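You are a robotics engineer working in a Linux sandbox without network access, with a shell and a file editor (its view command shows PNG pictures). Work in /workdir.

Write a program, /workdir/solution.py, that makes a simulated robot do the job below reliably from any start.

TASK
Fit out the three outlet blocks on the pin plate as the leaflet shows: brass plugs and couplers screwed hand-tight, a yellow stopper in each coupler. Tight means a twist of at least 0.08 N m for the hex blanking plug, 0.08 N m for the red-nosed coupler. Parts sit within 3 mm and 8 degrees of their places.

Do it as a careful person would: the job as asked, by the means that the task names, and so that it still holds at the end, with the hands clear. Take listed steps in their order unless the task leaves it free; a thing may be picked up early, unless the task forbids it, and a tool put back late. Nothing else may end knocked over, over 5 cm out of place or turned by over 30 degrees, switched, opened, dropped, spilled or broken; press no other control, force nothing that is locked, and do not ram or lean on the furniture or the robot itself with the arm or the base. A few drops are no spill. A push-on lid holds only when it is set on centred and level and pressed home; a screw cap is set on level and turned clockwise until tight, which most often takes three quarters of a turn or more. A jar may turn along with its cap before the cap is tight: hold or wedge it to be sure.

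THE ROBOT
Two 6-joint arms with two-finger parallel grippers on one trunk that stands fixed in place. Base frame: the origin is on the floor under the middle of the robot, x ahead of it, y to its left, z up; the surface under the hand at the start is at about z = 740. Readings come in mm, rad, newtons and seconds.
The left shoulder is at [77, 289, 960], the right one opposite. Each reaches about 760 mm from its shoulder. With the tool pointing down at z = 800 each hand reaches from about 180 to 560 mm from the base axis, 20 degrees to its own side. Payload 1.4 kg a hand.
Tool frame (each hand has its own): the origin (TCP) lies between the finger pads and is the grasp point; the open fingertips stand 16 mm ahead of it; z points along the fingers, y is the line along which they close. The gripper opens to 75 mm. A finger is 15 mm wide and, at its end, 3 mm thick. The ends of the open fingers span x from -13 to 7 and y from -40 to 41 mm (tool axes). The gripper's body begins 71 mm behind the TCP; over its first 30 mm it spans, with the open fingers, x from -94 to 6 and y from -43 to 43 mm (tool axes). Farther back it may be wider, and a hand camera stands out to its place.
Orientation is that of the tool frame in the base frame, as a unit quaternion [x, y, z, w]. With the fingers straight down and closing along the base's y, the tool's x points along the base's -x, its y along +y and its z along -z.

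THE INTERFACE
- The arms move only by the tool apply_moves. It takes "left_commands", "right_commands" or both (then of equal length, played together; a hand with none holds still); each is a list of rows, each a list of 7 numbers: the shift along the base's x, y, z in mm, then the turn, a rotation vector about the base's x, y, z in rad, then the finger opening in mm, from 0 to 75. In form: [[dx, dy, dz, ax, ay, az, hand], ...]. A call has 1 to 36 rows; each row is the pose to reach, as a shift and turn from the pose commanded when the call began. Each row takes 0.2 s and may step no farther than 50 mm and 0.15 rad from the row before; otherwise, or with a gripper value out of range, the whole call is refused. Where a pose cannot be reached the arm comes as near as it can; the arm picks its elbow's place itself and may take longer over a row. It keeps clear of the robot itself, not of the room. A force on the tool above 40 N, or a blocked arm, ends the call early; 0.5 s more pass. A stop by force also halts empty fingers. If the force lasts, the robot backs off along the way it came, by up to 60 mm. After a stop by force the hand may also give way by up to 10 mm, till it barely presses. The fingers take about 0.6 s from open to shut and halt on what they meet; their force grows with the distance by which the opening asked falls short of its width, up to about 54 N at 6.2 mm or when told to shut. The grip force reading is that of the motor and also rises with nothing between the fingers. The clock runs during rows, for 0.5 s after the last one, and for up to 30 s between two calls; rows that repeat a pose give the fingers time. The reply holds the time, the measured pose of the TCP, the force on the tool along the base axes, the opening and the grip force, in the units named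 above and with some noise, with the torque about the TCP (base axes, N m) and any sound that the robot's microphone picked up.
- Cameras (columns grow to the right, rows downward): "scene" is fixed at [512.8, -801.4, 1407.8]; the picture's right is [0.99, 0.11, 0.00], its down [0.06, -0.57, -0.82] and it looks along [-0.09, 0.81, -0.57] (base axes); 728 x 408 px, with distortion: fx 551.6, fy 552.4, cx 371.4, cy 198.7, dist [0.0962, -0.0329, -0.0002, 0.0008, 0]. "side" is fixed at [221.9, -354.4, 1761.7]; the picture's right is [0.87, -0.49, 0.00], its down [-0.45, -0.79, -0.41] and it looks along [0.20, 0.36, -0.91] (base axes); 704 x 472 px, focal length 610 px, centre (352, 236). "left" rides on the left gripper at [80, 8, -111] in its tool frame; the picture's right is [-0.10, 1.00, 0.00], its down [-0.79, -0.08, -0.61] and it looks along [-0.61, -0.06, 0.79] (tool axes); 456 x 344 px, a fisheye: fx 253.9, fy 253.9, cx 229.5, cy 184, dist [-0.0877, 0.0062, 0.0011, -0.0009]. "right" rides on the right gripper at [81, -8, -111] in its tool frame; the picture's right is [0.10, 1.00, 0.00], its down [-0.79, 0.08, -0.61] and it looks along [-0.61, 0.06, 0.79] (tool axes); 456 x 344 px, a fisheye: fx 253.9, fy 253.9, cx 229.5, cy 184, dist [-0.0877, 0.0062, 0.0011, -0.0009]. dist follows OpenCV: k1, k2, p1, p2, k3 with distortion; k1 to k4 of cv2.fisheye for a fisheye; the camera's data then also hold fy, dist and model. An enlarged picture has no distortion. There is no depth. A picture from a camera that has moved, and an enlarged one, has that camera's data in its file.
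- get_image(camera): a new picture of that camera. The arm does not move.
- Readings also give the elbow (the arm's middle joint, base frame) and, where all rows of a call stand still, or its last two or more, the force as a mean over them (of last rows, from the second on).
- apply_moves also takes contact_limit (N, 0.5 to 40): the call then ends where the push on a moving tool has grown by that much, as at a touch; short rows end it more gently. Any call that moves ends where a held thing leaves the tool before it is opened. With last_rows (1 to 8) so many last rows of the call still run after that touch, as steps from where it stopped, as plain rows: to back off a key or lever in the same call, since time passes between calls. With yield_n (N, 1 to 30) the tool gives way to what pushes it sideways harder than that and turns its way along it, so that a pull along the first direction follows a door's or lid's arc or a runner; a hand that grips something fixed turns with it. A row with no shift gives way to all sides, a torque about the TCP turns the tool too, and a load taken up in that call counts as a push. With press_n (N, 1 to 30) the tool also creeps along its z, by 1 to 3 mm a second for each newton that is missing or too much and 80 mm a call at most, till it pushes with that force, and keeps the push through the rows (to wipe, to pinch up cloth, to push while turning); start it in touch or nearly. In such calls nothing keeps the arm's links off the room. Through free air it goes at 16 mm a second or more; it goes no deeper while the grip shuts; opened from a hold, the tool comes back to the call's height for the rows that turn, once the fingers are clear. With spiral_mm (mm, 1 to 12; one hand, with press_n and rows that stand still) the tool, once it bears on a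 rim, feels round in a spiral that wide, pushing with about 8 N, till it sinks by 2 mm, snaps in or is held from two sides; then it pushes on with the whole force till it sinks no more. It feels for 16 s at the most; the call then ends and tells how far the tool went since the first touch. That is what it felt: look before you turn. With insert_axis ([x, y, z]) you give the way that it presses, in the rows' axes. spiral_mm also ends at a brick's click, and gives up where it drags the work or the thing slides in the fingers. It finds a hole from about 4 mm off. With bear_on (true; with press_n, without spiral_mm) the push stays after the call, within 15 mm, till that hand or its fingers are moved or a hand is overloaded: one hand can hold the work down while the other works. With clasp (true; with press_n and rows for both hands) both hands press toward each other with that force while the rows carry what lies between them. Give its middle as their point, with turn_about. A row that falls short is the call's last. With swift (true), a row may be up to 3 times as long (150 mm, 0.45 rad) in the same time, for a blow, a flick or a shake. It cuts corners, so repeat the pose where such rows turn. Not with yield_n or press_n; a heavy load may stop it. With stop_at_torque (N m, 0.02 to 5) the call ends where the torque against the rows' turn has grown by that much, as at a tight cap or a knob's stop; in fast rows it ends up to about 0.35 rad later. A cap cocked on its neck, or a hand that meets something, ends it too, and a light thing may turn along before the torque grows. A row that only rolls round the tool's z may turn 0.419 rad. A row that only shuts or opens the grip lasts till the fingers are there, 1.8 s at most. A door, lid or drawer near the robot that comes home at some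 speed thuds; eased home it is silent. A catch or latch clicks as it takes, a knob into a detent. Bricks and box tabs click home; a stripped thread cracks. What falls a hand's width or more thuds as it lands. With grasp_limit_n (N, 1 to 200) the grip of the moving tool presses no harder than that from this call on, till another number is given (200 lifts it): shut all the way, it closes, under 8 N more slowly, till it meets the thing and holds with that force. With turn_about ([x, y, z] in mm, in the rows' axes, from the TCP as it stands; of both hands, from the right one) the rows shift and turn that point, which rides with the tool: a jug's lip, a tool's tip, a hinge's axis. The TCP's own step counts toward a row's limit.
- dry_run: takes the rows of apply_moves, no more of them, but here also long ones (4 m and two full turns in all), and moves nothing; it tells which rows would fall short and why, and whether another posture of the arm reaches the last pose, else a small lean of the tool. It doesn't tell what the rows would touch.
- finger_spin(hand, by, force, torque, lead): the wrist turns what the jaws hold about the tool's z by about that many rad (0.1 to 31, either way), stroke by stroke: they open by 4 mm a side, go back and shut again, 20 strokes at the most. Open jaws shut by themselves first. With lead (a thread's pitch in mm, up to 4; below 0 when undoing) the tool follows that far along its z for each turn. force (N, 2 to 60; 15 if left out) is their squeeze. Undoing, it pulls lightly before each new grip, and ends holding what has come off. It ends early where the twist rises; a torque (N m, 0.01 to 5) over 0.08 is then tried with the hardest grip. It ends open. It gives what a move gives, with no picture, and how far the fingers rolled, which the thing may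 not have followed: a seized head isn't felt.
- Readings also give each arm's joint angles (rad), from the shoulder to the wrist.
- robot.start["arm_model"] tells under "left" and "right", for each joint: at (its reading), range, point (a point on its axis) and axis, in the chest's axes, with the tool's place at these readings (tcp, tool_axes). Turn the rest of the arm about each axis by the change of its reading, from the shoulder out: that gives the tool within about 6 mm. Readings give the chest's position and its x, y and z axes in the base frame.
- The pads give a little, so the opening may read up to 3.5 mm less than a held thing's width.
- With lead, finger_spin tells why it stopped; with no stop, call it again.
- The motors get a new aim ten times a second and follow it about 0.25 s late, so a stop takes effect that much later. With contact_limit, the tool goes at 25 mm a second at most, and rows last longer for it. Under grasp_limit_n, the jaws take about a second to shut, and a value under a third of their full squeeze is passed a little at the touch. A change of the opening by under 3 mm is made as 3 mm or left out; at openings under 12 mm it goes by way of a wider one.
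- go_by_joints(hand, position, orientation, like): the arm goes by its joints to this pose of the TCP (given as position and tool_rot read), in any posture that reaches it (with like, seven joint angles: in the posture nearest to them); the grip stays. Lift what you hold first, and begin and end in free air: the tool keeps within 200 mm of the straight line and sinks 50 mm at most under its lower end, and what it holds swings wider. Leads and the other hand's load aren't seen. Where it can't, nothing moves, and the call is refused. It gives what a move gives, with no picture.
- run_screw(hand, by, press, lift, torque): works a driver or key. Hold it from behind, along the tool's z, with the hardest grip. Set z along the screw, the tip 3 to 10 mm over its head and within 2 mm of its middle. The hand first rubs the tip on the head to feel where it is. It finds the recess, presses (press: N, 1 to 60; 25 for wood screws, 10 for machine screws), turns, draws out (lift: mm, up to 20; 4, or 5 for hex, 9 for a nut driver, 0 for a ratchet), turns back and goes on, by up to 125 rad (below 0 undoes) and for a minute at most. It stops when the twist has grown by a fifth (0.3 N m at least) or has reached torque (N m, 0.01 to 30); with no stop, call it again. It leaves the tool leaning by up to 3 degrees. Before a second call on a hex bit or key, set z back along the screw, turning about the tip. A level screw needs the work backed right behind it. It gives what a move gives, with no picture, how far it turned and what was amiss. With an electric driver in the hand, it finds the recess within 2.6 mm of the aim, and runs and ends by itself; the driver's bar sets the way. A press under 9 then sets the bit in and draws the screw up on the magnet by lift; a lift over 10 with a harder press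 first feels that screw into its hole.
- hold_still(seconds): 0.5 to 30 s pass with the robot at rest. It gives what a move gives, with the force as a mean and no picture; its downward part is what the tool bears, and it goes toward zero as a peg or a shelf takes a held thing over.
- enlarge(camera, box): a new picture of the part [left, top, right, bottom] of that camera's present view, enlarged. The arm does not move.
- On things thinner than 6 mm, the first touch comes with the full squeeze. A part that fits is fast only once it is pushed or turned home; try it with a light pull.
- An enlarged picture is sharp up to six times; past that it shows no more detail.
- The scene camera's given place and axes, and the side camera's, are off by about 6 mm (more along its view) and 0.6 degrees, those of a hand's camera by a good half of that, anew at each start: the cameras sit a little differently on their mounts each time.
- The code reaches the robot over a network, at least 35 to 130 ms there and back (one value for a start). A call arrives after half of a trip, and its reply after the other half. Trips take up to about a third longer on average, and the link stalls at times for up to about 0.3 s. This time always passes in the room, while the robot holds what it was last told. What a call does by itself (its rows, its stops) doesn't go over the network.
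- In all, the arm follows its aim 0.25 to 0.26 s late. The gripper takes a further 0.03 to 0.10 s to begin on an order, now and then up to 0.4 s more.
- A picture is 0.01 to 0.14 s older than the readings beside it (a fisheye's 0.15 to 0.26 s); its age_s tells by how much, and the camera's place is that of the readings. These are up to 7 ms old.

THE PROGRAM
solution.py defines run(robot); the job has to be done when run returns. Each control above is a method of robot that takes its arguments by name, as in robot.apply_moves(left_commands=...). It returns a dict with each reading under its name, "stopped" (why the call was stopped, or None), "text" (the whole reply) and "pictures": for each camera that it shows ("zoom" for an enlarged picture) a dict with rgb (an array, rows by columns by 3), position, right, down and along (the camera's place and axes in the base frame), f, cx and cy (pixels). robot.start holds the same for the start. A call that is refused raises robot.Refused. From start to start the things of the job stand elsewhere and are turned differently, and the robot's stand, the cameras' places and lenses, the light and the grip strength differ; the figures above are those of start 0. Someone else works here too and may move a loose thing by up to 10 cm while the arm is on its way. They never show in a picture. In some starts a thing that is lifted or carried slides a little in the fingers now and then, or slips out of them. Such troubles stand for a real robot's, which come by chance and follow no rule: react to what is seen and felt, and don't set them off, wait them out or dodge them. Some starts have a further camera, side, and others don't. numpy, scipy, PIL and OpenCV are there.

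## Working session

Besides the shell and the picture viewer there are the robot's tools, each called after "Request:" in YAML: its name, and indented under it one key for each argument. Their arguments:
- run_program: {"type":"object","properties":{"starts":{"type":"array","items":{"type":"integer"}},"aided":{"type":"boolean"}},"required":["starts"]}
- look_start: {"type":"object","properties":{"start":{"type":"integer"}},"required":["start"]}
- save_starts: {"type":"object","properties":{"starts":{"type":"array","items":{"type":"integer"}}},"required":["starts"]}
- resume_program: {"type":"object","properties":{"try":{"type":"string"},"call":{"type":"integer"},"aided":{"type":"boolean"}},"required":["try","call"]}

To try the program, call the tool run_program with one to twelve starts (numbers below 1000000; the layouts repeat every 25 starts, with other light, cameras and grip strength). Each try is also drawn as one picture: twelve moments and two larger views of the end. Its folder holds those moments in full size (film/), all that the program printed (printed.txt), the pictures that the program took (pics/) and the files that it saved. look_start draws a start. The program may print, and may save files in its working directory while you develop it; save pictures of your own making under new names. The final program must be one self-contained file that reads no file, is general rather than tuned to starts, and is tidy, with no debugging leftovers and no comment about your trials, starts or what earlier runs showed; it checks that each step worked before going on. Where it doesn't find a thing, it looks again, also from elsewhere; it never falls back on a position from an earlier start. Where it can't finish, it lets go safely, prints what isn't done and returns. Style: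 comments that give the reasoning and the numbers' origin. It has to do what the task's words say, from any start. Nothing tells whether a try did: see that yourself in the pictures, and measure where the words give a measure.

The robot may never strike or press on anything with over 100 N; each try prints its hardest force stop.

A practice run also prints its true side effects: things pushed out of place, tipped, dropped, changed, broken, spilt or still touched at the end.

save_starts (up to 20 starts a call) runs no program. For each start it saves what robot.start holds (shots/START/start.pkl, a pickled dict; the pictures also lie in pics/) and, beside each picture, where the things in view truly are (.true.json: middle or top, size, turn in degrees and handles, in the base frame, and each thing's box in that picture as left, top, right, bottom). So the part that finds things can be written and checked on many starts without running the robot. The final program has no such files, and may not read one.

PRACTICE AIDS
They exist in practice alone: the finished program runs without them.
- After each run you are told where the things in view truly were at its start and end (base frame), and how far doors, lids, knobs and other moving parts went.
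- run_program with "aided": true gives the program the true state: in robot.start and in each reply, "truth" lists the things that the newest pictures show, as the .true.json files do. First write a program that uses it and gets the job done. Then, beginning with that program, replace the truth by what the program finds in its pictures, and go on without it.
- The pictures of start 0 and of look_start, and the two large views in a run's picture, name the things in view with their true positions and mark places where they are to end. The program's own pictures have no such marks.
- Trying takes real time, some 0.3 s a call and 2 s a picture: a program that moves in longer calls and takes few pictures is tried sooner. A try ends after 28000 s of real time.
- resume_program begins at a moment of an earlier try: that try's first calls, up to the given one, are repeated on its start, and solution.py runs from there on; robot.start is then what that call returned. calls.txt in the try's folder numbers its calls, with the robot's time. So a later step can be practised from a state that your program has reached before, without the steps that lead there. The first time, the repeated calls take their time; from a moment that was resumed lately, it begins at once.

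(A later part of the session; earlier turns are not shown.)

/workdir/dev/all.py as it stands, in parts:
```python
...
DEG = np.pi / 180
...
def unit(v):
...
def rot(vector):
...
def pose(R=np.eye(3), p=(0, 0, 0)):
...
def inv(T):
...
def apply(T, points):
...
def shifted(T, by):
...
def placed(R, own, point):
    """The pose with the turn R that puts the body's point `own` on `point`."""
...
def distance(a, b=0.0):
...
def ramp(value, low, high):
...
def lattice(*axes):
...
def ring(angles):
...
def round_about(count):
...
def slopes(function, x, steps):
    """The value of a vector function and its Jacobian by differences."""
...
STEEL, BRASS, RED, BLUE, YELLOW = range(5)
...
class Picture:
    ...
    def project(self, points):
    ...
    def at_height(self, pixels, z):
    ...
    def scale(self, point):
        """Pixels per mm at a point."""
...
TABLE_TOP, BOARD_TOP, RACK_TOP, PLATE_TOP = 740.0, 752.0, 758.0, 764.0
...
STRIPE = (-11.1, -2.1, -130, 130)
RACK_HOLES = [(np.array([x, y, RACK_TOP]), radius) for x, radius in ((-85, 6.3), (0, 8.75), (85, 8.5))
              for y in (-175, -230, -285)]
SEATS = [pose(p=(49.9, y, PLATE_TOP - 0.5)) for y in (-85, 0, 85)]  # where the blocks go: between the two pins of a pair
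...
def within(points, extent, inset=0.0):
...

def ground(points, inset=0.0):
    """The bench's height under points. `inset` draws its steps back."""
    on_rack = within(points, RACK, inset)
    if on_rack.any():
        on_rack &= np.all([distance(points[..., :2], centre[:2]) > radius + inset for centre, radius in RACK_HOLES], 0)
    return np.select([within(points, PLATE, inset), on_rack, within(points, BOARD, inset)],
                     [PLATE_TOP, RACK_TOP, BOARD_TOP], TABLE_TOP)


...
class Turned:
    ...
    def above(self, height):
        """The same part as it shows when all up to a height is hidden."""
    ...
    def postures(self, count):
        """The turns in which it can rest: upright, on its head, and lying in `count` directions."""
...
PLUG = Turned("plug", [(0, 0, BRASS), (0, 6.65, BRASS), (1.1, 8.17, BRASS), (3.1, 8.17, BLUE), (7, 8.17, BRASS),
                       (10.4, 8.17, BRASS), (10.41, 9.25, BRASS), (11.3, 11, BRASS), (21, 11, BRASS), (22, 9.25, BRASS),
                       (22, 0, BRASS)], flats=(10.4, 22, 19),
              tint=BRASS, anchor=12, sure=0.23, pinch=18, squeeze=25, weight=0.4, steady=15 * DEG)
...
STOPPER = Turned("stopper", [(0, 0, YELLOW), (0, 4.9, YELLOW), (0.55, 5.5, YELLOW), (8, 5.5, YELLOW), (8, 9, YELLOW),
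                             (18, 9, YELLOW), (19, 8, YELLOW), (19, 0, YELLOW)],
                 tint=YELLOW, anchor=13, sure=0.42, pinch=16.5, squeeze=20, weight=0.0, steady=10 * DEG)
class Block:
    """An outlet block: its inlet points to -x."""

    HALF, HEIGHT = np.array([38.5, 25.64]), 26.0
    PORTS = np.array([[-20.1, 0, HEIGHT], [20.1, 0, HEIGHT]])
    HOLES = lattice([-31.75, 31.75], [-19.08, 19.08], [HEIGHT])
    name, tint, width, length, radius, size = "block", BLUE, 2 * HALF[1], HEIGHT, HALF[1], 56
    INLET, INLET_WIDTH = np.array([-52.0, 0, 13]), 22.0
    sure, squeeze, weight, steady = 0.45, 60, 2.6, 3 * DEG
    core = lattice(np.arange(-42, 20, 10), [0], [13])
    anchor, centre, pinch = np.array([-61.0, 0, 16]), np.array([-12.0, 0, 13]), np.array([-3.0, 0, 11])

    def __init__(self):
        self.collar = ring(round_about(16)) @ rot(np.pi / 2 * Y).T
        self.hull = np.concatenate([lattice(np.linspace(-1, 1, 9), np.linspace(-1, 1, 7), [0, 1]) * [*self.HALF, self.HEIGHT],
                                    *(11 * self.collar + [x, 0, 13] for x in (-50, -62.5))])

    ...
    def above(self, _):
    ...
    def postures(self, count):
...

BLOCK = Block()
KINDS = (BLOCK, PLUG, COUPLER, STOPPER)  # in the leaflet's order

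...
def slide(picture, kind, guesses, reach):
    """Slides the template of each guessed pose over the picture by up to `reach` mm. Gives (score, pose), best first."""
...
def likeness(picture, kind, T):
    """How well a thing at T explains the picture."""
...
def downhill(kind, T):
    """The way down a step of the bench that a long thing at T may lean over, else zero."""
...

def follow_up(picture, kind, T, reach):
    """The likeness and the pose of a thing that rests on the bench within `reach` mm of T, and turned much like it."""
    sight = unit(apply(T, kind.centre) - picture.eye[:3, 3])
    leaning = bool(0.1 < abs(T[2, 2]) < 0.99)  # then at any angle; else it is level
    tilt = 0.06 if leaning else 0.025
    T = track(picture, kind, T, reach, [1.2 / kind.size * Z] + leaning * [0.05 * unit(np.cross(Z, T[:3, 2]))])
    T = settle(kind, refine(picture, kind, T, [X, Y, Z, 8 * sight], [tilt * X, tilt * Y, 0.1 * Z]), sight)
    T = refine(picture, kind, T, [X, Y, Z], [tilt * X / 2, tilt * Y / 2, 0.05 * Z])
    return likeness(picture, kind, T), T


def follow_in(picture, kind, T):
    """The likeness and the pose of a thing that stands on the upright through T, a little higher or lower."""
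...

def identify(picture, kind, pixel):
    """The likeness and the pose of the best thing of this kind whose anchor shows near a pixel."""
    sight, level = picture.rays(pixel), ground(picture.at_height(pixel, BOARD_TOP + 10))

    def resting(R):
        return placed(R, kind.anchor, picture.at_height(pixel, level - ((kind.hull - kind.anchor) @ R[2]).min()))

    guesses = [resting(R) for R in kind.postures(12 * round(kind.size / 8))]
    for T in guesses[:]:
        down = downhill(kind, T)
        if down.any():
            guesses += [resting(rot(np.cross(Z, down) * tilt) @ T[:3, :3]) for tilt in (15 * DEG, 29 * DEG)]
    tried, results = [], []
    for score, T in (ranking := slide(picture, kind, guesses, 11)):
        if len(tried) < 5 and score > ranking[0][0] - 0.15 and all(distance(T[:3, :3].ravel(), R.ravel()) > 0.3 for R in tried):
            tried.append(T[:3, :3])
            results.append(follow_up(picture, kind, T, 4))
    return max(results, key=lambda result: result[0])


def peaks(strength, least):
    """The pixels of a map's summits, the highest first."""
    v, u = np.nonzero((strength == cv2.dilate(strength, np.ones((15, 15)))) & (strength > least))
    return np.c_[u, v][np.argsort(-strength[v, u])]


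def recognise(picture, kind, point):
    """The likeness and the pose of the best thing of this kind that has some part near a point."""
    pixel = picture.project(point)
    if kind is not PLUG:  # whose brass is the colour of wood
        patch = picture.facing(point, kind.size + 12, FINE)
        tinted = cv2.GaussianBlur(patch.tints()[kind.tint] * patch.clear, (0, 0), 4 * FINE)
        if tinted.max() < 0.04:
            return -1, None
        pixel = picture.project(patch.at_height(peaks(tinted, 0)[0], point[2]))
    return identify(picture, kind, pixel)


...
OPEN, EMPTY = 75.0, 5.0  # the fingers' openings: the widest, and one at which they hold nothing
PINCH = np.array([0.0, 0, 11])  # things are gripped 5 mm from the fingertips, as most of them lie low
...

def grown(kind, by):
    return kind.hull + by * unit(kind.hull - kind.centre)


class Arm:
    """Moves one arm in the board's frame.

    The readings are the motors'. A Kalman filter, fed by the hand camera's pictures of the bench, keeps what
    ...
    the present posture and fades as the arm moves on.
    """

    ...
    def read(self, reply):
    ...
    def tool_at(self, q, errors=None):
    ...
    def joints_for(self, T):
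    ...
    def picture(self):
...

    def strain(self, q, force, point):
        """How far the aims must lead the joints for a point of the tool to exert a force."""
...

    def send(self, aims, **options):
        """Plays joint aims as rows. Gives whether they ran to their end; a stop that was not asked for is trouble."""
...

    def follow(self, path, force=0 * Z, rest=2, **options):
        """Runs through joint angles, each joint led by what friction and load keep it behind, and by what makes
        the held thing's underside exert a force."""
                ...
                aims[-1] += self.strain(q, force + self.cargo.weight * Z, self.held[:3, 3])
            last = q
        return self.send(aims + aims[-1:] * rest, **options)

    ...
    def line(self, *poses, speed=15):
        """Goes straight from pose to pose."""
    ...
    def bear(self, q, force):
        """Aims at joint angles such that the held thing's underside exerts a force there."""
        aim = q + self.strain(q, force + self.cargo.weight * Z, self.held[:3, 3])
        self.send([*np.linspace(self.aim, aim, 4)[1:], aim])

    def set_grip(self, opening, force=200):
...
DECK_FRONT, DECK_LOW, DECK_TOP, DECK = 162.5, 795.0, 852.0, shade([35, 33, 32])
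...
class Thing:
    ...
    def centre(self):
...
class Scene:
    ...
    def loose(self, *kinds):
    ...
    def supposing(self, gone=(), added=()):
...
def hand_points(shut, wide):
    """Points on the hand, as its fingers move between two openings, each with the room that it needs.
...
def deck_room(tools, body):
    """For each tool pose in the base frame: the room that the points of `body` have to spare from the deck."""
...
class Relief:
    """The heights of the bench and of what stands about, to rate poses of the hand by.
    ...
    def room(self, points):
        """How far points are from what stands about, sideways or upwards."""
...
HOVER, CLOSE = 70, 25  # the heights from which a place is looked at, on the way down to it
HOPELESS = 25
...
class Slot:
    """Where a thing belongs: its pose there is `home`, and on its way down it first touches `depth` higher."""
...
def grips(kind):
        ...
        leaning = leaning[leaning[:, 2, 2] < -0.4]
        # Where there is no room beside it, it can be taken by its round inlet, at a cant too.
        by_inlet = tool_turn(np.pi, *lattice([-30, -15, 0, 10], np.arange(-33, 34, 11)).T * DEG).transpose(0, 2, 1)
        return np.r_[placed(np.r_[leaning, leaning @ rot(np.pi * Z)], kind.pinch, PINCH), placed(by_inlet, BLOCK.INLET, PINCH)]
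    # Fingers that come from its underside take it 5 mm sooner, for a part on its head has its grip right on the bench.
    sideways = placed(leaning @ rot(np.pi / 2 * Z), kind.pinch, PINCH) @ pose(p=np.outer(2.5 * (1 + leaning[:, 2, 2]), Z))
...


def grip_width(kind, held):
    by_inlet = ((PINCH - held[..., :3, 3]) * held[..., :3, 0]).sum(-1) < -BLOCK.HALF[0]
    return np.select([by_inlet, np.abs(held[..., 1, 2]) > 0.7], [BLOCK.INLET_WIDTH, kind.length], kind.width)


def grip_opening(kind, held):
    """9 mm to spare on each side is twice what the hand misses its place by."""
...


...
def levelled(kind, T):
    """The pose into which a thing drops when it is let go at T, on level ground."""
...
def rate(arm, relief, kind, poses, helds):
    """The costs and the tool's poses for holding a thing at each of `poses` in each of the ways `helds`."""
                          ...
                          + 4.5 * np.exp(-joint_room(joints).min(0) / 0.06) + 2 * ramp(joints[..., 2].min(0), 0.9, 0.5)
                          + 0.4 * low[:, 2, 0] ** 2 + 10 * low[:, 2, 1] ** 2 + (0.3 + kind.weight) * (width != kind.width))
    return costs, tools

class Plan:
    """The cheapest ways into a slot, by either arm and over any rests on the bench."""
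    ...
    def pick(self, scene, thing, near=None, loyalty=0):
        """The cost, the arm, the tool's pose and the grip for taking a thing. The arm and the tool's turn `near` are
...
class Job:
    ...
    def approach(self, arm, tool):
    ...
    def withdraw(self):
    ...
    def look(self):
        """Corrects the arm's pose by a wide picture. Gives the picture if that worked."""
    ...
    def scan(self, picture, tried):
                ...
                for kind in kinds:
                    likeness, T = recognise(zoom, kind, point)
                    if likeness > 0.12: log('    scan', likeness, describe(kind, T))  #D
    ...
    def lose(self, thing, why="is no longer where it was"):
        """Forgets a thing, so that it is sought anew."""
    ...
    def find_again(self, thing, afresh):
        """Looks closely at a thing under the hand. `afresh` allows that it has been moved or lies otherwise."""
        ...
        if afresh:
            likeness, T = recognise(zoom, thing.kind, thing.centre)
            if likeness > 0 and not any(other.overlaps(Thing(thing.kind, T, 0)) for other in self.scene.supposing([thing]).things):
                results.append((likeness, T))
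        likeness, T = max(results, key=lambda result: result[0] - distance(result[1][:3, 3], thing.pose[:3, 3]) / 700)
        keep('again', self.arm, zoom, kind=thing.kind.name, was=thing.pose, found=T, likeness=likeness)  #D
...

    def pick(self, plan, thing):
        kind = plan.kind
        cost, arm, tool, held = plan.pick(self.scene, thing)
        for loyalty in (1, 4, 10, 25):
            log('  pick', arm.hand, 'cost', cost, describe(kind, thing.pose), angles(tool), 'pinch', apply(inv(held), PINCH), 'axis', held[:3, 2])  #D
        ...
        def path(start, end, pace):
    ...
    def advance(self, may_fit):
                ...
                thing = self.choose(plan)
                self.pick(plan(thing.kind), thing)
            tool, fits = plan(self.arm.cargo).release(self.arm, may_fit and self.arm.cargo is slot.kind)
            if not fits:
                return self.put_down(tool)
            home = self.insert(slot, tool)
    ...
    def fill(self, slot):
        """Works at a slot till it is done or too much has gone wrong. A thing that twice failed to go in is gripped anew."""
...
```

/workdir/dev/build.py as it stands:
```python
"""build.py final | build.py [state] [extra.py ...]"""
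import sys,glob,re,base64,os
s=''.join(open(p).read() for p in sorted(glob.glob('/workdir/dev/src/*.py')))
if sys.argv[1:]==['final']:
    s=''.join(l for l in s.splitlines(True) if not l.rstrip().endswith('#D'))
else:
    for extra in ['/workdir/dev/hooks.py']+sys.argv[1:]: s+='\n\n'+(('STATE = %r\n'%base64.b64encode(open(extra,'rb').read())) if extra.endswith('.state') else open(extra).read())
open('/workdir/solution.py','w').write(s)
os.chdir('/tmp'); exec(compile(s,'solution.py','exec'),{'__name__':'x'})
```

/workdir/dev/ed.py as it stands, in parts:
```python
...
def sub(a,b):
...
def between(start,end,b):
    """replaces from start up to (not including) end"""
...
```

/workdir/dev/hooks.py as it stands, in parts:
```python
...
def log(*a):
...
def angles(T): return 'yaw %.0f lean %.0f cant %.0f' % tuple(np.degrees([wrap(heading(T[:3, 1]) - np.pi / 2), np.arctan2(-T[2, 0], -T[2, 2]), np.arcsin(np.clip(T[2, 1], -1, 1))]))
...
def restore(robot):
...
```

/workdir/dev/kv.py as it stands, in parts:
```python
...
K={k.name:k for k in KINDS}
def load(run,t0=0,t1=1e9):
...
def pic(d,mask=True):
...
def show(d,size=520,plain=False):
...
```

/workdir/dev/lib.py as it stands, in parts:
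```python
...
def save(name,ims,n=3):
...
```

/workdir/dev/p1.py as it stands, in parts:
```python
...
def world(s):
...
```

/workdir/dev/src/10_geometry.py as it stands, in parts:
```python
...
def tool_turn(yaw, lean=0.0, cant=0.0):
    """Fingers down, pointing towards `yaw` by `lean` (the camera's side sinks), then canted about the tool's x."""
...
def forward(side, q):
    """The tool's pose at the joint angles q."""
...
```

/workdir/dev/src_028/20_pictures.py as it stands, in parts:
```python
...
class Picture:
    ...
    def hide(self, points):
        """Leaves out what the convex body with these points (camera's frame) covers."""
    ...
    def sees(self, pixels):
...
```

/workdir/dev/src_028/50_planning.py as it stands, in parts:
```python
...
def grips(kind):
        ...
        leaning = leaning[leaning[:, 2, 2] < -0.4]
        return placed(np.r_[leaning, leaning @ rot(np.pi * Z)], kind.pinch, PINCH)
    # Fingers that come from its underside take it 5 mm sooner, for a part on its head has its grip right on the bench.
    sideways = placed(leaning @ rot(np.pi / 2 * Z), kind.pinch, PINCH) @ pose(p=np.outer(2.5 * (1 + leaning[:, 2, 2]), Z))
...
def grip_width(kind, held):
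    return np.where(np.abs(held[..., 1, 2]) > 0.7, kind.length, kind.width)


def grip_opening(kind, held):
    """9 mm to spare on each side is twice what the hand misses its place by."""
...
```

```bash
cd /workdir && cat > dev/g7.py <<'E'
__name__='x'; exec(open('/workdir/dev/kv.py').read()); import os,time
KEY = {'twin': 'block', 'hex ': 'plug', 'red-': 'coupler', 'yell': 'stopper'}
if not os.path.exists('/tmp/holes.pkl'):
    out=[]
    for run in sorted(glob.glob('/workdir/runs/030_*')):
        n=0
        for d in load(run.split('/')[-1]):
            if d['tag'] not in('scan','again'): continue
            if d['tag']=='again': d['at']=apply(d['was'],K[d['kind']].centre)
            d['run']=run[-2:]; P=pic(d)
            ts=[(distance(P.project(np.array(t['centre'])-d['board']),P.project(d['at']))/P.scale(d['at']),i) for i,t in enumerate(d['truth']) if t['name'][:4] in KEY]
            d['true']=d['truth'][min(ts)[1]] if ts and min(ts)[0]<28 else None; del d['truth']
            hole=min(distance(d['at'][:2],c[:2]) for c,r in RACK_HOLES)<20
            edge=d['true'] and d['true']['name'][:4]=='red-' and abs(abs((d['true']['centre']-d['board'])[0])-155)<25
            if hole and (d['true'] or (n:=n+1)<8) or edge: out.append(d)
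    pickle.dump(out,open('/tmp/holes.pkl','wb'))
out=pickle.load(open('/tmp/holes.pkl','rb')); S={}; t0=time.time()
for d in out:
    t=d['true']; kind=K[KEY[t['name'][:4]]] if t else PLUG
    if kind is BLOCK: continue
    l,T=recognise(pic(d),kind,d['at'])
    if not t: S.setdefault('ghost',[]).append(l); continue
    if T is None: print('none'); continue
    e=distance(apply(T,kind.centre),t['centre']-d['board']); te=np.degrees(np.arccos(np.clip(T[2,2],-1,1)))-t['tilt']; S.setdefault(kind.name,[]).append(l)
    if e>6 or abs(te)>8 or l<kind.sure or t['tilt']==55: print(d['run'],int(d['t']),d['tag'],kind.name,'%.2f err %.1f tilt err %.0f true %d'%(l,e,te,t['tilt']))
for k,v in S.items(): print(k,len(v),np.percentile(v,[0,10,50,90,100]))
print(time.time()-t0)
E
python3 dev/g7.py > /tmp/a.txt; cat > /tmp/e.py <<'E'
exec(open('/workdir/dev/ed.py').read())
between("def identify(picture, kind, pixel):","def peaks(",'''def likely_poses(picture, kind, pixel):
    """The poses in which a thing can rest with its anchor showing at a pixel."""
    point = picture.at_height(pixel, BOARD_TOP + 10)

    def resting(R, level=ground(point)):
        return placed(R, kind.anchor, picture.at_height(pixel, level - ((kind.hull - kind.anchor) @ R[2]).min()))

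    for R in kind.postures(12 * round(kind.size / 8)):
        yield resting(R)
        down = downhill(kind, resting(R))
        if down.any():  # it may lean over the step, or jut out over it
            yield from (resting(rot(np.cross(Z, down) * tilt) @ R) for tilt in (15 * DEG, 29 * DEG))
            level = ground(apply(resting(R, BOARD_TOP), kind.centre), -4)
            if level > ground(point):
                yield resting(R, level)
    if kind.size < 20 and any(distance(point[:2], centre[:2]) < radius + 6 for centre, radius in RACK_HOLES):
        for tilt, way in lattice([30, 60, 120, 150], round_about(16)):  # a small part may have tumbled into the hole
            yield resting(rot(way * Z) @ rot(tilt * DEG * Y), BOARD_TOP + 1)


def identify(picture, kind, pixel):
    """The likeness and the pose of the best thing of this kind whose anchor shows near a pixel."""
    tried, results = [], []
    for score, T in (ranking := slide(picture, kind, list(likely_poses(picture, kind, pixel)), 11)):
        posture = np.r_[T[:3, :3].ravel(), apply(T, kind.centre)[2] / 25]
        if len(tried) < 6 and score > ranking[0][0] - 0.15 and all(distance(posture, other) > 0.3 for other in tried):
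            tried.append(posture)
            results.append(follow_up(picture, kind, T, 4))
    return max(results, key=lambda result: result[0])


''')
sub('''    return likeness(picture, kind, T), T


def follow_in''','''    # More proof is asked of a small part that leans, and of a yellow one that shows against the stripe.
    on_stripe = kind.tint == YELLOW and within(picture.at_height(picture.project(apply(T, kind.anchor)), PLATE_TOP), STRIPE, -2)
    return likeness(picture, kind, T) - 0.05 * (leaning and kind.size < 20) - 0.1 * on_stripe, T


def follow_in''')
E
python3 /tmp/e.py; python3 dev/g7.py > /tmp/b.txt; cat /tmp/a.txt; echo; cat /tmp/b.txt
```

```text
55 93 again coupler 0.56 err 134.4 tilt err 0 true 90
55 122 again coupler 0.53 err 139.5 tilt err 1 true 90
55 136 again coupler 0.40 err 24.8 tilt err 0 true 90
55 140 scan coupler 0.40 err 6.7 tilt err 14 true 90
55 212 again coupler 0.57 err 138.1 tilt err 2 true 90
55 226 again coupler 0.39 err 24.2 tilt err -2 true 90
55 231 scan coupler 0.37 err 6.6 tilt err 12 true 90
55 299 again coupler 0.56 err 132.0 tilt err -0 true 90
55 340 again coupler 0.56 err 131.9 tilt err 1 true 90
55 384 again coupler 0.53 err 133.2 tilt err 1 true 90
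55 1298 again coupler 0.28 err 277.9 tilt err 91 true 0
55 1787 again coupler 0.16 err 19.1 tilt err -6 true 91
56 1525 again coupler 0.27 err 9.6 tilt err 26 true 90
56 1532 again coupler 0.37 err 10.7 tilt err 13 true 90
56 1534 again coupler 0.32 err 24.4 tilt err 40 true 90
60 1227 again coupler 0.21 err 285.8 tilt err 178 true 0
66 42 scan coupler 0.60 err 59.5 tilt err -91 true 91
none
none
67 1218 again coupler 0.37 err 5.8 tilt err 23 true 89
67 1221 again coupler 0.34 err 5.4 tilt err 18 true 89
none
none
none
68 1792 again stopper 0.40 err 1.2 tilt err 0 true 0
68 1971 scan stopper 0.36 err 2.2 tilt err 33 true 55
68 1982 scan stopper 0.38 err 4.3 tilt err 33 true 55
68 2024 scan stopper 0.48 err 2.9 tilt err 33 true 55
68 2036 again stopper 0.42 err 3.5 tilt err -51 true 55
68 2039 again stopper 0.32 err 3.2 tilt err -54 true 55
68 2041 again stopper 0.33 err 5.5 tilt err 33 true 55
68 2046 scan stopper 0.34 err 3.0 tilt err 35 true 55
68 2052 scan stopper 0.37 err 3.7 tilt err -53 true 55
68 2101 scan stopper 0.41 err 3.8 tilt err -53 true 55
none
69 38 scan coupler 0.61 err 54.0 tilt err 3 true 89
69 38 scan coupler 0.62 err 54.1 tilt err 3 true 89
69 89 scan coupler 0.59 err 55.4 tilt err 2 true 89
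69 1113 again coupler 0.57 err 54.2 tilt err 3 true 89
69 1119 again coupler 0.56 err 53.6 tilt err 2 true 89
74 797 again coupler 0.40 err 56.1 tilt err 91 true 0
ghost 55 [-0.01  0.04  0.15  0.2   0.32]
stopper 41 [0.32 0.37 0.57 0.75 0.8 ]
plug 18 [0.34 0.37 0.41 0.45 0.49]
coupler 96 [0.16 0.39 0.53 0.62 0.68]
58.63320279121399

55 93 again coupler 0.56 err 134.2 tilt err -2 true 90
55 122 again coupler 0.53 err 139.3 tilt err 1 true 90
55 212 again coupler 0.53 err 139.7 tilt err -2 true 90
55 299 again coupler 0.55 err 132.5 tilt err -0 true 90
55 340 again coupler 0.56 err 132.1 tilt err 1 true 90
55 384 again coupler 0.53 err 133.0 tilt err 1 true 90
55 1298 again coupler 0.28 err 277.9 tilt err 91 true 0
55 1787 again coupler 0.16 err 19.1 tilt err -6 true 91
56 1534 again coupler 0.29 err 21.8 tilt err 41 true 90
60 1227 again coupler 0.21 err 285.8 tilt err 178 true 0
66 42 scan coupler 0.60 err 59.5 tilt err -91 true 91
none
none
67 1218 again coupler 0.46 err 4.8 tilt err 19 true 89
none
none
none
68 1792 again stopper 0.38 err 7.9 tilt err 44 true 0
68 1971 scan stopper 0.41 err 1.7 tilt err 14 true 55
68 1982 scan stopper 0.54 err 1.7 tilt err 1 true 55
68 2024 scan stopper 0.48 err 2.8 tilt err 33 true 55
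68 2036 again stopper 0.58 err 1.6 tilt err -0 true 55
68 2039 again stopper 0.55 err 1.3 tilt err 0 true 55
68 2041 again stopper 0.45 err 0.4 tilt err 0 true 55
68 2046 scan stopper 0.40 err 1.1 tilt err 13 true 55
68 2052 scan stopper 0.58 err 2.0 tilt err 0 true 55
68 2101 scan stopper 0.40 err 4.0 tilt err -53 true 55
none
69 38 scan coupler 0.61 err 54.0 tilt err 3 true 89
69 38 scan coupler 0.62 err 54.1 tilt err 3 true 89
69 89 scan coupler 0.59 err 55.4 tilt err 2 true 89
69 1113 again coupler 0.57 err 54.1 tilt err 3 true 89
69 1119 again coupler 0.56 err 53.6 tilt err 2 true 89
74 797 again coupler 0.40 err 56.1 tilt err 91 true 0
ghost 55 [0.01 0.04 0.13 0.25 0.32]
stopper 41 [0.38 0.45 0.58 0.75 0.8 ]
plug 18 [0.34 0.36 0.41 0.45 0.49]
coupler 96 [0.16 0.46 0.53 0.62 0.68]
77.74046444892883
```

```bash
cd /workdir && cat > /tmp/e.py <<'E'
exec(open('/workdir/dev/ed.py').read())
sub('''def recognise(picture, kind, point):
    """The likeness and the pose of the best thing of this kind that has some part near a point."""''','''def recognise(picture, kind, point, known):
    """The likeness and the pose of the best thing of this kind that has some part near a point, besides `known` ones."""''')
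sub('''        tinted = cv2.Gauss''','''        for thing in known:
            if thing.kind is kind and patch.sees(patch.project(thing.centre)):
                patch.hide(apply(inv(patch.eye) @ thing.pose, grown(kind, 3)))
        tinted = cv2.Gauss''')
sub("if thing.kind is kind and patch.sees(patch.project(thing.centre)):","if thing.kind is kind and distance(thing.centre, point) < 200:")
between('''            likeness, T = recognise(zoom, thing.kind, thing.centre)''','''        likeness, T = max(results''','''            results.append(recognise(zoom, thing.kind, thing.centre, self.scene.supposing(gone=[thing]).things))
''')
sub("            return -1, None\n","            return -1, pose(p=point)\n")
sub("recognise(zoom, kind, point)","recognise(zoom, kind, point, self.scene.things)")
between("def grown(kind, by):","class Arm:","")
sub('''BLOCK = Block()
''','''def grown(kind, by):
    return kind.hull + by * unit(kind.hull - kind.centre)


BLOCK = Block()
''')
E
python3 /tmp/e.py; grep -n -A8 "def hide" dev/src/20_pictures.py; cat > /tmp/v.py <<'E'
__name__='x'; exec(open('/workdir/dev/kv.py').read())
ims=[]
for d in pickle.load(open('/tmp/holes.pkl','rb')):
    if d['true']: continue
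    l,T=recognise(pic(d),PLUG,d['at'],[])
    if l>.2: print(d['run'],int(d['t']),'%.2f'%l,apply(T,PLUG.centre),np.degrees(np.arccos(T[2,2])).round()); ims.append(show(dict(d,found=T,kind='plug'),330))
save('/tmp/kv.png',ims[:8],4)
E
python3 /tmp/v.py
```

```text
60:    def hide(self, points):
61-        """Leaves out what the convex body with these points (camera's frame) covers."""
62-        pixels = np.clip(self.pixels(points[points[:, 2] > 5]), -3000, 3000).astype(np.int32)
63-        if len(pixels):
64-            cv2.fillConvexPoly(self.clear, cv2.convexHull(pixels), 0)
65-
66-    def grid(self):
67-        return np.indices(self.clear.shape)[::-1].transpose(1, 2, 0)
68-
56 14 0.21 [  -4.39 -283.44  764.48] 149.0
66 18 0.24 [  82.69 -228.97  764.65] 157.0
66 18 0.23 [  82.56 -175.08  764.67] 158.0
66 18 0.32 [  -1.32 -175.85  763.88] 178.0
67 16 0.25 [  -2.31 -228.39  764.64] 160.0
67 16 0.27 [  -2.32 -173.76  765.73] 165.0
68 22 0.27 [  -2.07 -228.06  764.46] 159.0
69 18 0.25 [  -1.86 -228.52  764.56] 158.0
69 18 0.23 [  -1.41 -174.68  763.53] 162.0
74 16 0.22 [  82.01 -229.36  764.8 ] 156.0
74 16 0.31 [  -2.17 -176.45  765.6 ] 176.0
74 16 0.31 [  -1.99 -229.77  766.23] 169.0
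```

View /tmp/kv.png

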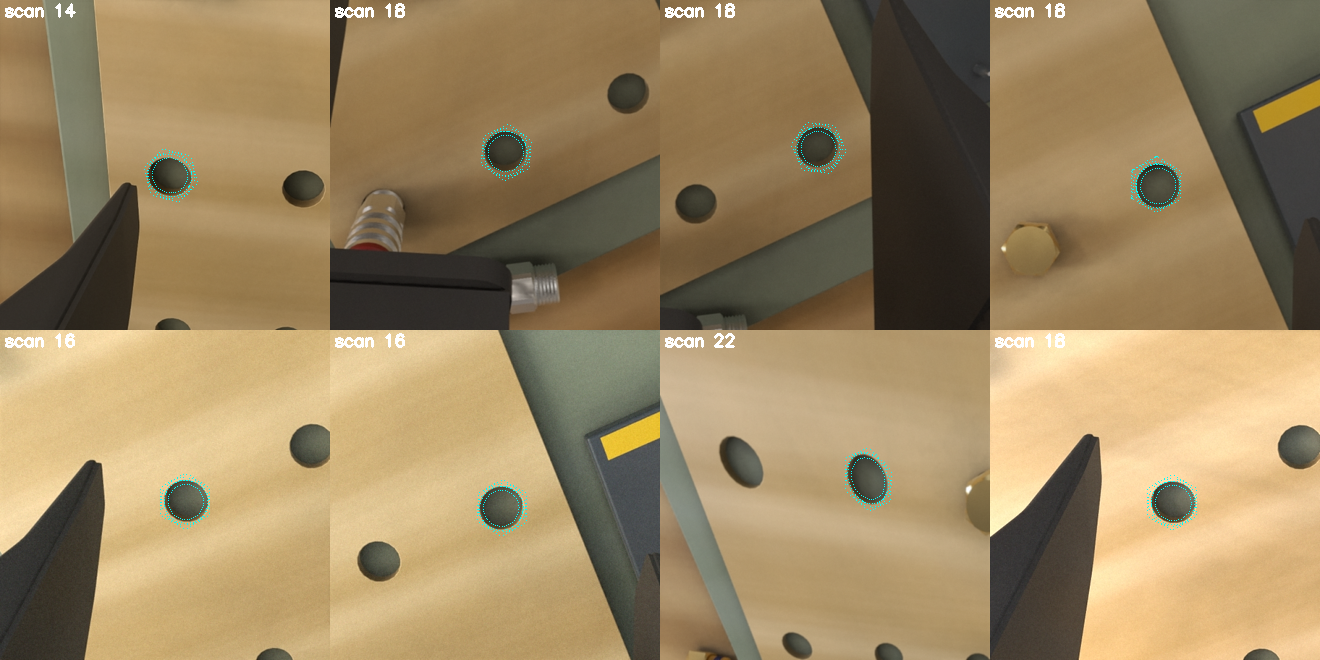

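```bash
cd /workdir && cat > /tmp/e.py <<'E'
exec(open('/workdir/dev/ed.py').read())
between("    # More proof is asked of a small part","def follow_in",'''    return likeness(picture, kind, T) - suspicion(picture, kind, T), T


''')
sub("def follow_up(",'''def suspicion(picture, kind, T):
    """The likeness that is asked on top of a thing at T: the stripe looks like a stopper, a hole in the rack like a plug
    on its head, and a small part seldom leans."""
    anchor = apply(T, kind.anchor)
    return (0.1 * (kind is STOPPER and within(picture.at_height(picture.project(anchor), PLATE_TOP), STRIPE, -2))
            + 0.13 * (kind is PLUG and T[2, 2] < -0.7 and by_hole(anchor, 4))
            + 0.05 * (kind.size < 20 and 0.1 < abs(T[2, 2]) < 0.99))


def follow_up(''')
sub("any(distance(point[:2], centre[:2]) < radius + 6 for centre, radius in RACK_HOLES)","by_hole(point, 6)")
sub("on_rack &= np.all([distance(points[..., :2], centre[:2]) > radius + inset for centre, radius in RACK_HOLES], 0)","on_rack &= ~by_hole(points, inset)")
sub("def ground(points",'''def by_hole(points, margin):
    return np.any([distance(points[..., :2], centre[:2]) < radius + margin for centre, radius in RACK_HOLES], 0)


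def ground(points''')
E
python3 /tmp/e.py; python3 /tmp/v.py 2>&1 | tail -3 | cut -c1-100; grep -n -A8 "^def tool_turn" dev/src/10_geometry.py
cat > dev/d4.py <<'E'
__name__='x'; exec(open('/workdir/dev/p1.py').read())
def realistic(lay,path):
    """the layout, with the arms' errors of some run"""
    S,arms=world(lay); st=pickle.load(open(path,'rb')); shift=S.base@inv(st['scene']['base'])
    for A,d in zip(arms,st['arms']): A.foot,A.errors,A.mount=shift@d['foot'],d['errors']*(np.arange(18)<12),d['mount']
    return S,arms
STATES=sorted(glob.glob('/workdir/runs/030_*/slot6.state'))
if len(sys.argv)==1:
  for p in STATES:
    S,arms=realistic(16,p); th=min(S.loose(BLOCK),key=lambda t:t.centre[0]); A=arms[0]
    T=placed(tool_turn(-1.3,-.3,-.5),PINCH,apply(th.pose,BLOCK.INLET)); off=forward(1,A.joints_for(T))[:3,3]-(inv(S.base)@T)[:3,3]
    plan=Plan(S,arms,Slot(BLOCK,SEATS[0])); c,A,tool,held=plan.pick(S,th)
    print(p[-14:-12],'read-true',off,'%.1f'%c,A.hand,angles(tool),apply(inv(held),PINCH),'read deck',deck_room(forward(A.side,A.joints_for(tool))[None],hand_points(75,75)),flush=True)
E
python3 dev/d4.py
```

```text
    ~~~~^^^^^^^^^^^^^^^^^^^^^^^^^
  File "<string>", line 16, in save
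ValueError: max() iterable argument is empty
104:def tool_turn(yaw, lean=0.0, cant=0.0):
105-    """Fingers down, pointing towards `yaw` by `lean` (the camera's side sinks), then canted about the tool's x."""
106-    yaw, lean, cant = (np.asarray(a, float)[..., None] for a in np.broadcast_arrays(yaw, lean, cant))
107-    return rot(yaw * Z) @ rot(-lean * Y) @ rot(cant * X) @ np.diag([-1.0, 1, -1])
108-
109-
110-def slopes(function, x, steps):
111-    """The value of a vector function and its Jacobian by differences."""
112-    value = function(x)
55 read-true [  9.41 -12.35   7.04] 16.5 left yaw -73 lean -15 cant -12 [-52.  -0.  13.] read deck [4.87]
56 read-true [ 2.97 10.49  3.83] 20.5 left yaw -65 lean -30 cant -10 [-52.  -0.  13.] read deck [3.34]
60 read-true [ -1.06 -10.54  -2.5 ] 30.3 left yaw -73 lean -16 cant -22 [-52.  -0.  13.] read deck [2.53]
66 read-true [ -3.26 -14.04   0.25] 32.7 left yaw -76 lean -0 cant -23 [-52.   0.  13.] read deck [-0.04]
67 read-true [-1.87 -2.73 -5.72] 32.1 left yaw -65 lean -32 cant -20 [-52.  -0.  13.] read deck [3.5]
68 read-true [ -1.43 -12.64   1.24] 29.4 left yaw -76 lean -0 cant -23 [-52.   0.  13.] read deck [0.92]
69 read-true [ 3.48 15.21  7.54] 18.2 left yaw -70 lean -31 cant -11 [-52.   0.  13.] read deck [3.93]
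74 read-true [ -2.56 -21.59   0.2 ] 29.7 left yaw -76 lean -0 cant -23 [-52.   0.  13.] read deck [0.78]
```

```bash
cd /workdir && cat > /tmp/v.py <<'E'
import sys; sys.argv=['a','b']; exec(open('/workdir/dev/d4.py').read())
g0=grips
BLOCK.INLET=np.array([-55.,0,13])
def inlet(skews,leans,cants):
    a=lattice(skews,leans,cants); R=tool_turn(*((a+[180,0,0]).T*DEG)).transpose(0,2,1); H=placed(R,BLOCK.INLET,PINCH)
    P=apply(inv(H),hand_points(22,44)[:,:3]); d=(np.abs(P-[0,0,13])-[38.5,25.6,13]).max(-1).min(1)
    return a,H,d
a,H,d=inlet([-25,0,25],[-45,-30,-15,0],np.arange(-33,34,11))
print(d.reshape(3,4,7).round())
def grips(kind): return np.r_[g0(kind)[:-28],H[d>3.5]]
for p in STATES:
    S,arms=realistic(16,p); th=min(S.loose(BLOCK),key=lambda t:t.centre[0]); A=arms[0]
    plan=Plan(S,arms,Slot(BLOCK,SEATS[0])); c,A,tool,held=plan.pick(S,th)
    i=np.abs(H-held).sum((1,2)).argmin()
    print(p[-14:-12],'%.1f'%c,A.hand,angles(tool),a[i],'read deck',deck_room(forward(A.side,A.joints_for(tool))[None],hand_points(75,75)),flush=True)
E
python3 /tmp/v.py; python3 dev/kv.py 030_start66 180 180 again locate plain
```

```text
[[[ 8.  5.  2. -1. -4. -6. -5.]
  [ 6.  3.  1. -1. -3. -4. -4.]
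  [ 3.  2.  0. -1. -1. -1. -2.]
  [ 1.  0.  0. -1. -1. -1. -1.]]

 [[-1.  2.  5.  9.  5.  2. -1.]
  [ 2.  4.  6.  9.  6.  4.  2.]
  [ 6.  7.  8.  9.  8.  7.  6.]
  [10. 10. 10. 10. 10. 10. 10.]]

 [[-5. -6. -4. -1.  2.  5.  8.]
  [-4. -4. -3. -1.  1.  3.  6.]
  [-2. -1. -1. -1.  0.  2.  3.]
  [-1. -1. -1. -1.  0.  0.  1.]]]
55 15.9 left yaw -73 lean -15 cant -12 [  0. -15. -11.] read deck [5.6]
56 19.7 left yaw -65 lean -30 cant -10 [  0. -30. -22.] read deck [4.03]
60 29.2 left yaw -73 lean -16 cant -22 [  0. -15. -11.] read deck [3.22]
66 30.2 left yaw -76 lean -0 cant -23 [  0.   0. -22.] read deck [0.67]
67 31.2 left yaw -73 lean -16 cant -22 [  0. -15. -11.] read deck [2.01]
68 27.6 left yaw -76 lean -0 cant -23 [  0.   0. -22.] read deck [1.61]
69 17.6 left yaw -70 lean -31 cant -11 [  0. -30. -11.] read deck [4.68]
74 28.2 left yaw -76 lean -0 cant -23 [  0.   0. -22.] read deck [1.29]
2 [('locate', 180), ('again', 180)]
```

View /tmp/kv.png

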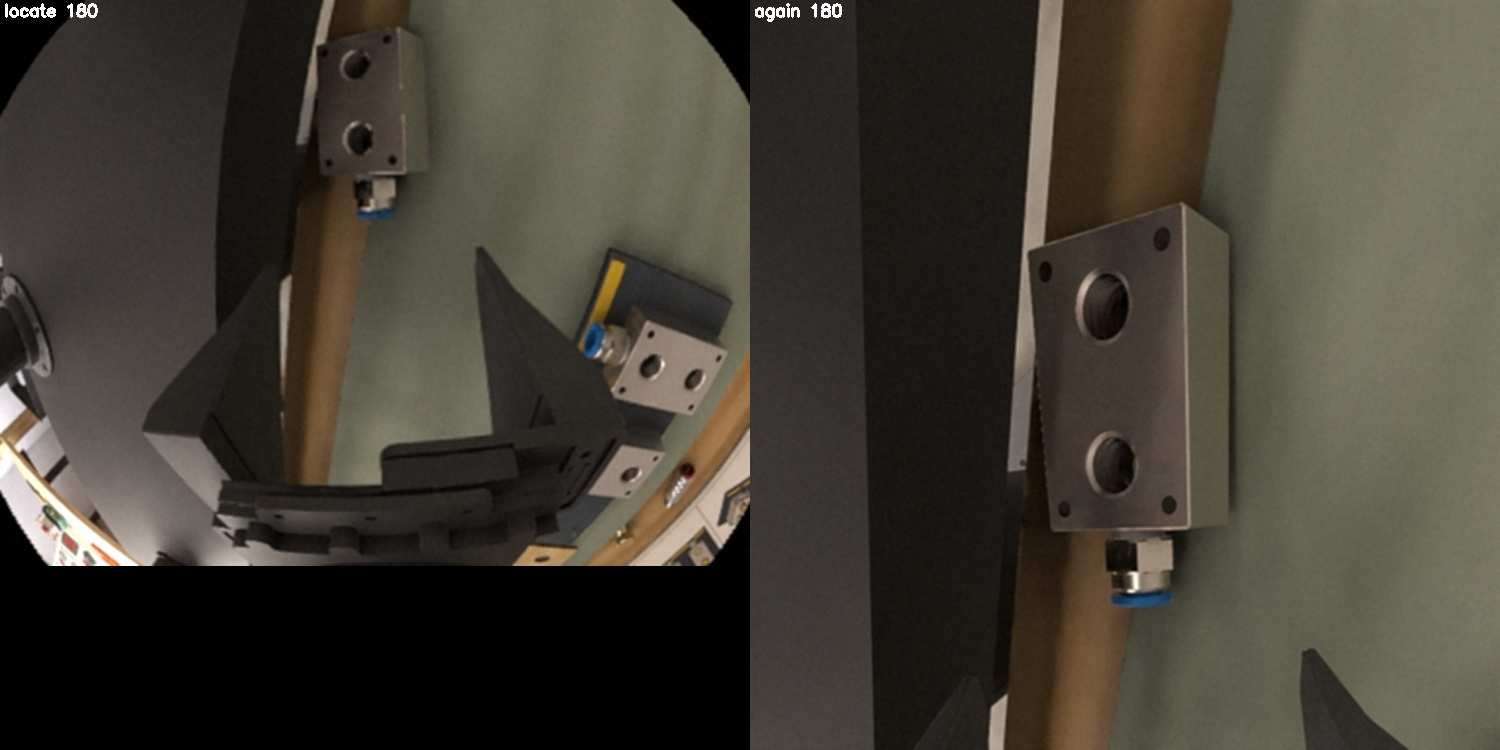

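```bash
cd /workdir && rm -rf dev/src_032 && cp -r dev/src dev/src_032 && cat > /tmp/e.py <<'E'
exec(open('/workdir/dev/ed.py').read())
between("    def strain(self, q, force, point):","    def send(",'''    def strain(self, q, force):
        """How far the aims must lead the joints for the held thing's underside, or the fingers, to exert a force."""
        point, weight = (self.held[:3, 3], self.cargo.weight) if self.cargo else (PINCH, 0)
        J = slopes(lambda q: apply(self.tool_at(q), point), q, np.full(6, 1e-4))[1]
        return J.T @ (force + weight * Z) / 1000 / self.STIFFNESS

''')
between('''        """Runs through joint angles, each''','''            last = q
''','''        """Runs through joint angles, each joint led by what friction keeps it behind, and by its strain."""
        aims, last = [], self.q
        for q in path:
            self.way = np.where(np.abs(q - last) > 0.02 * DEG, np.sign(q - last), self.way)
            aims.append(q + self.way * self.FRICTION + self.strain(q, force))
''')
sub("aim = q + self.strain(q, force + self.cargo.weight * Z, self.held[:3, 3])","aim = q + self.strain(q, force)")
sub("    INLET, INLET_WIDTH = np.array([-52.0, 0, 13]), 22.0\n","")
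between("        # Where there is no room beside it, it can be taken by its round inlet","    # Fingers that come from",'''        return placed(np.r_[leaning, leaning @ rot(np.pi * Z)], kind.pinch, PINCH)
''')
between("    by_inlet = ((PINCH","def grip_opening",'''    return np.where(np.abs(held[..., 1, 2]) > 0.7, kind.length, kind.width)


''')
sub("(0.3 + kind.weight) * (width != kind.width))","0.8 * (width != kind.width))")
sub('''    def pick(self, plan, thing):
        kind = plan.kind
        cost, arm, tool, held = plan.pick(self.scene, thing)
''','''    def drag(self, block):
        """Draws a block away from the deck, with the shut fingertips 4 mm deep in one of its ports."""
        turns = tool_turn(*lattice(round_about(24), np.arange(-30, 16, 15) * DEG).T).transpose(0, 2, 1)
        hooks = np.concatenate([placed(turns, port, 12 * Z) for port in BLOCK.PORTS])
        relief = Relief(self.scene.supposing(gone=[block]))
        costs = np.array([rate(arm, relief, BLOCK, block.pose, hooks)[0] for arm in self.arms])
        if costs.min() > HOPELESS:
            raise self.lose(block, "seems to be out of reach")
        arm, hook = self.arms[costs.min(1).argmin()], inv(hooks[costs.min(0).argmin()])
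        ways = 60 * ring(np.array([0, -25, 25, -50, 50]) * DEG)
        way = ways[np.minimum(relief.room(apply(block.pose, BLOCK.hull) + ways[:, None]).min(1), 20).argmax()]
        log('  drag', arm.hand, costs.min(), angles(block.pose @ hook), hook[:3, 3], way)  #D
        self.approach(arm, block.pose @ hook)
        self.find_again(block, afresh=True)
        arm.line(self.scene.above(block.pose @ hook, CLOSE))
        self.find_again(block, afresh=False)
        tool = block.pose @ hook
        arm.set_grip(0, 10)
        arm.line(self.scene.above(tool, 12), tool, speed=6)
        log('    hooked', (arm.tool - tool)[:3, 3])  #D
        arm.follow([arm.joints_for(shifted(tool, share * way)) for share in ramp(np.arange(24), 3, 23)], -8 * Z)
        log('    dragged', (arm.tool - tool)[:3, 3]); self.look()  #D
        block.pose = levelled(BLOCK, shifted(block.pose, 0.7 * way))  # it swings round behind the port
        self.withdraw()
        arm.set_grip(OPEN)
        self.find_again(block, afresh=True)

    def pick(self, plan, thing):
        kind = plan.kind
        cost, arm, tool, held = plan.pick(self.scene, thing)
        if kind is BLOCK and cost > HOPELESS / 2 and apply(inv(self.scene.base), thing.centre)[0] < DECK_FRONT + 90:
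            return self.drag(thing)
''')
sub('''                self.pick(plan(thing.kind), thing)
''','''                self.pick(plan(thing.kind), thing)
                if not self.arm.cargo:  # it had to be dragged clear first
                    return
''')
E
python3 /tmp/e.py; grep checkpoint runs/030_start66/log.txt | head -4; cat > dev/s6.py <<'E'
def resume(robot):
    job = restore(robot); job.fill(job.slots[2]); log('END')
E
python3 dev/build.py runs/030_start66/slot2.state dev/s6.py; cat > /tmp/v.py <<'E'
import sys; sys.argv=['a','b']; exec(open('/workdir/dev/d4.py').read())
for p in STATES:
    S,arms=realistic(16,p); block=min(S.loose(BLOCK),key=lambda t:t.centre[0])
    turns = tool_turn(*lattice(round_about(24), np.arange(-30, 16, 15) * DEG).T).transpose(0, 2, 1)
    hooks = np.concatenate([placed(turns, port, 12 * Z) for port in BLOCK.PORTS])
    relief = Relief(S.supposing(gone=[block]))
    costs = np.array([rate(arm, relief, BLOCK, block.pose, hooks)[0] for arm in arms]); hook=inv(hooks[costs.min(0).argmin()])
    print(costs.min(1),angles(block.pose@hook),hook[:3,3])
E
python3 /tmp/v.py
```

```text
  75 checkpoint slot0 after call 71
 131 checkpoint slot1 after call 112
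 174 checkpoint slot2 after call 147
 244 checkpoint slot3 after call 187
[1.63 1.69] yaw -0 lean -12 cant 5 [-21.65  -5.8   36.39]
[1.62 2.13] yaw -0 lean -12 cant 5 [-21.65  -5.8   36.39]
[1.63 1.79] yaw -0 lean -12 cant 5 [-21.65  -5.8   36.39]
[1.69 1.85] yaw -0 lean -12 cant 5 [-21.65  -5.8   36.39]
[1.67 2.19] yaw -0 lean -12 cant 5 [-21.65  -5.8   36.39]
[1.64 5.08] yaw -0 lean -12 cant 5 [-21.65  -5.8   36.39]
[0.74 2.1 ] yaw -15 lean -13 cant 9 [-23.1   -5.2   36.39]
[1.67 3.26] yaw -0 lean -12 cant 5 [-21.65  -5.8   36.39]
```

Request:
resume_program:
  try: "030_start66"
  call: 147
  aided: true

```text
start 66: the program ran to its end; ended at 317 s after 89 calls; force stops 0; side effects: none; picture: runs/032_start66/film.png
truly, at the start (base frame, mm): twin-port outlet block middle [418.0, 185.0, 765.0], turned 0.0 degrees; yellow dust stopper middle [175.0, -199.0, 749.0], turned 101.0 degrees; twin-port outlet block middle [418.0, 272.0, 765.0], turned 0.0 degrees; yellow dust stopper middle [266.0, -82.0, 761.0], turned 31.0 degrees; twin-port outlet block middle [190.0, 152.0, 764.0], turned 104.0 degrees; yellow dust stopper middle [260.0, -300.0, 761.0], turned -90.0 degrees; hex blanking plug middle [512.0, -144.0, 751.0], turned 123.0 degrees; red-nosed coupler middle [525.0, -61.0, 749.0], turned 16.0 degrees; hex blanking plug middle [345.0, -245.0, 763.0], turned -90.0 degrees; red-nosed coupler middle [482.0, -273.0, 762.0], turned -19.0 degrees; hex blanking plug middle [181.0, -352.0, 749.0], turned 96.0 degrees; red-nosed coupler middle [430.0, -300.0, 777.0], turned -90.0 degrees; pin plate middle [387.0, -15.0, 762.0], turned -90.0 degrees; outlet parts board middle [345.0, -15.0, 749.0], turned -90.0 degrees; outlet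 block leaflet middle [672.0, -36.0, 873.0], turned -90.0 degrees
truly, at the end (base frame, mm): twin-port outlet block middle [383.0, -14.0, 776.0], turned 0.0 degrees; yellow dust stopper middle [175.0, -199.0, 749.0], turned 101.0 degrees; twin-port outlet block middle [384.0, 71.0, 776.0], turned 0.0 degrees; yellow dust stopper middle [266.0, -82.0, 761.0], turned 31.0 degrees; twin-port outlet block middle [383.0, -100.0, 776.0], turned 1.0 degrees; yellow dust stopper middle [260.0, -300.0, 761.0], turned -90.0 degrees; hex blanking plug middle [512.0, -144.0, 751.0], turned 123.0 degrees; red-nosed coupler middle [525.0, -61.0, 749.0], turned 16.0 degrees; hex blanking plug middle [345.0, -245.0, 763.0], turned -90.0 degrees; red-nosed coupler middle [482.0, -273.0, 762.0], turned -19.0 degrees; hex blanking plug middle [181.0, -352.0, 749.0], turned 96.0 degrees; red-nosed coupler middle [430.0, -300.0, 777.0], turned -90.0 degrees; outlet parts board middle [345.0, -15.0, 749.0], turned -90.0 degrees; pin plate middle [387.0, -15.0, 762.0], turned -90.0 degrees; outlet block leaflet middle [672.0, -36.0, 873.0], turned -90.0 degrees
```

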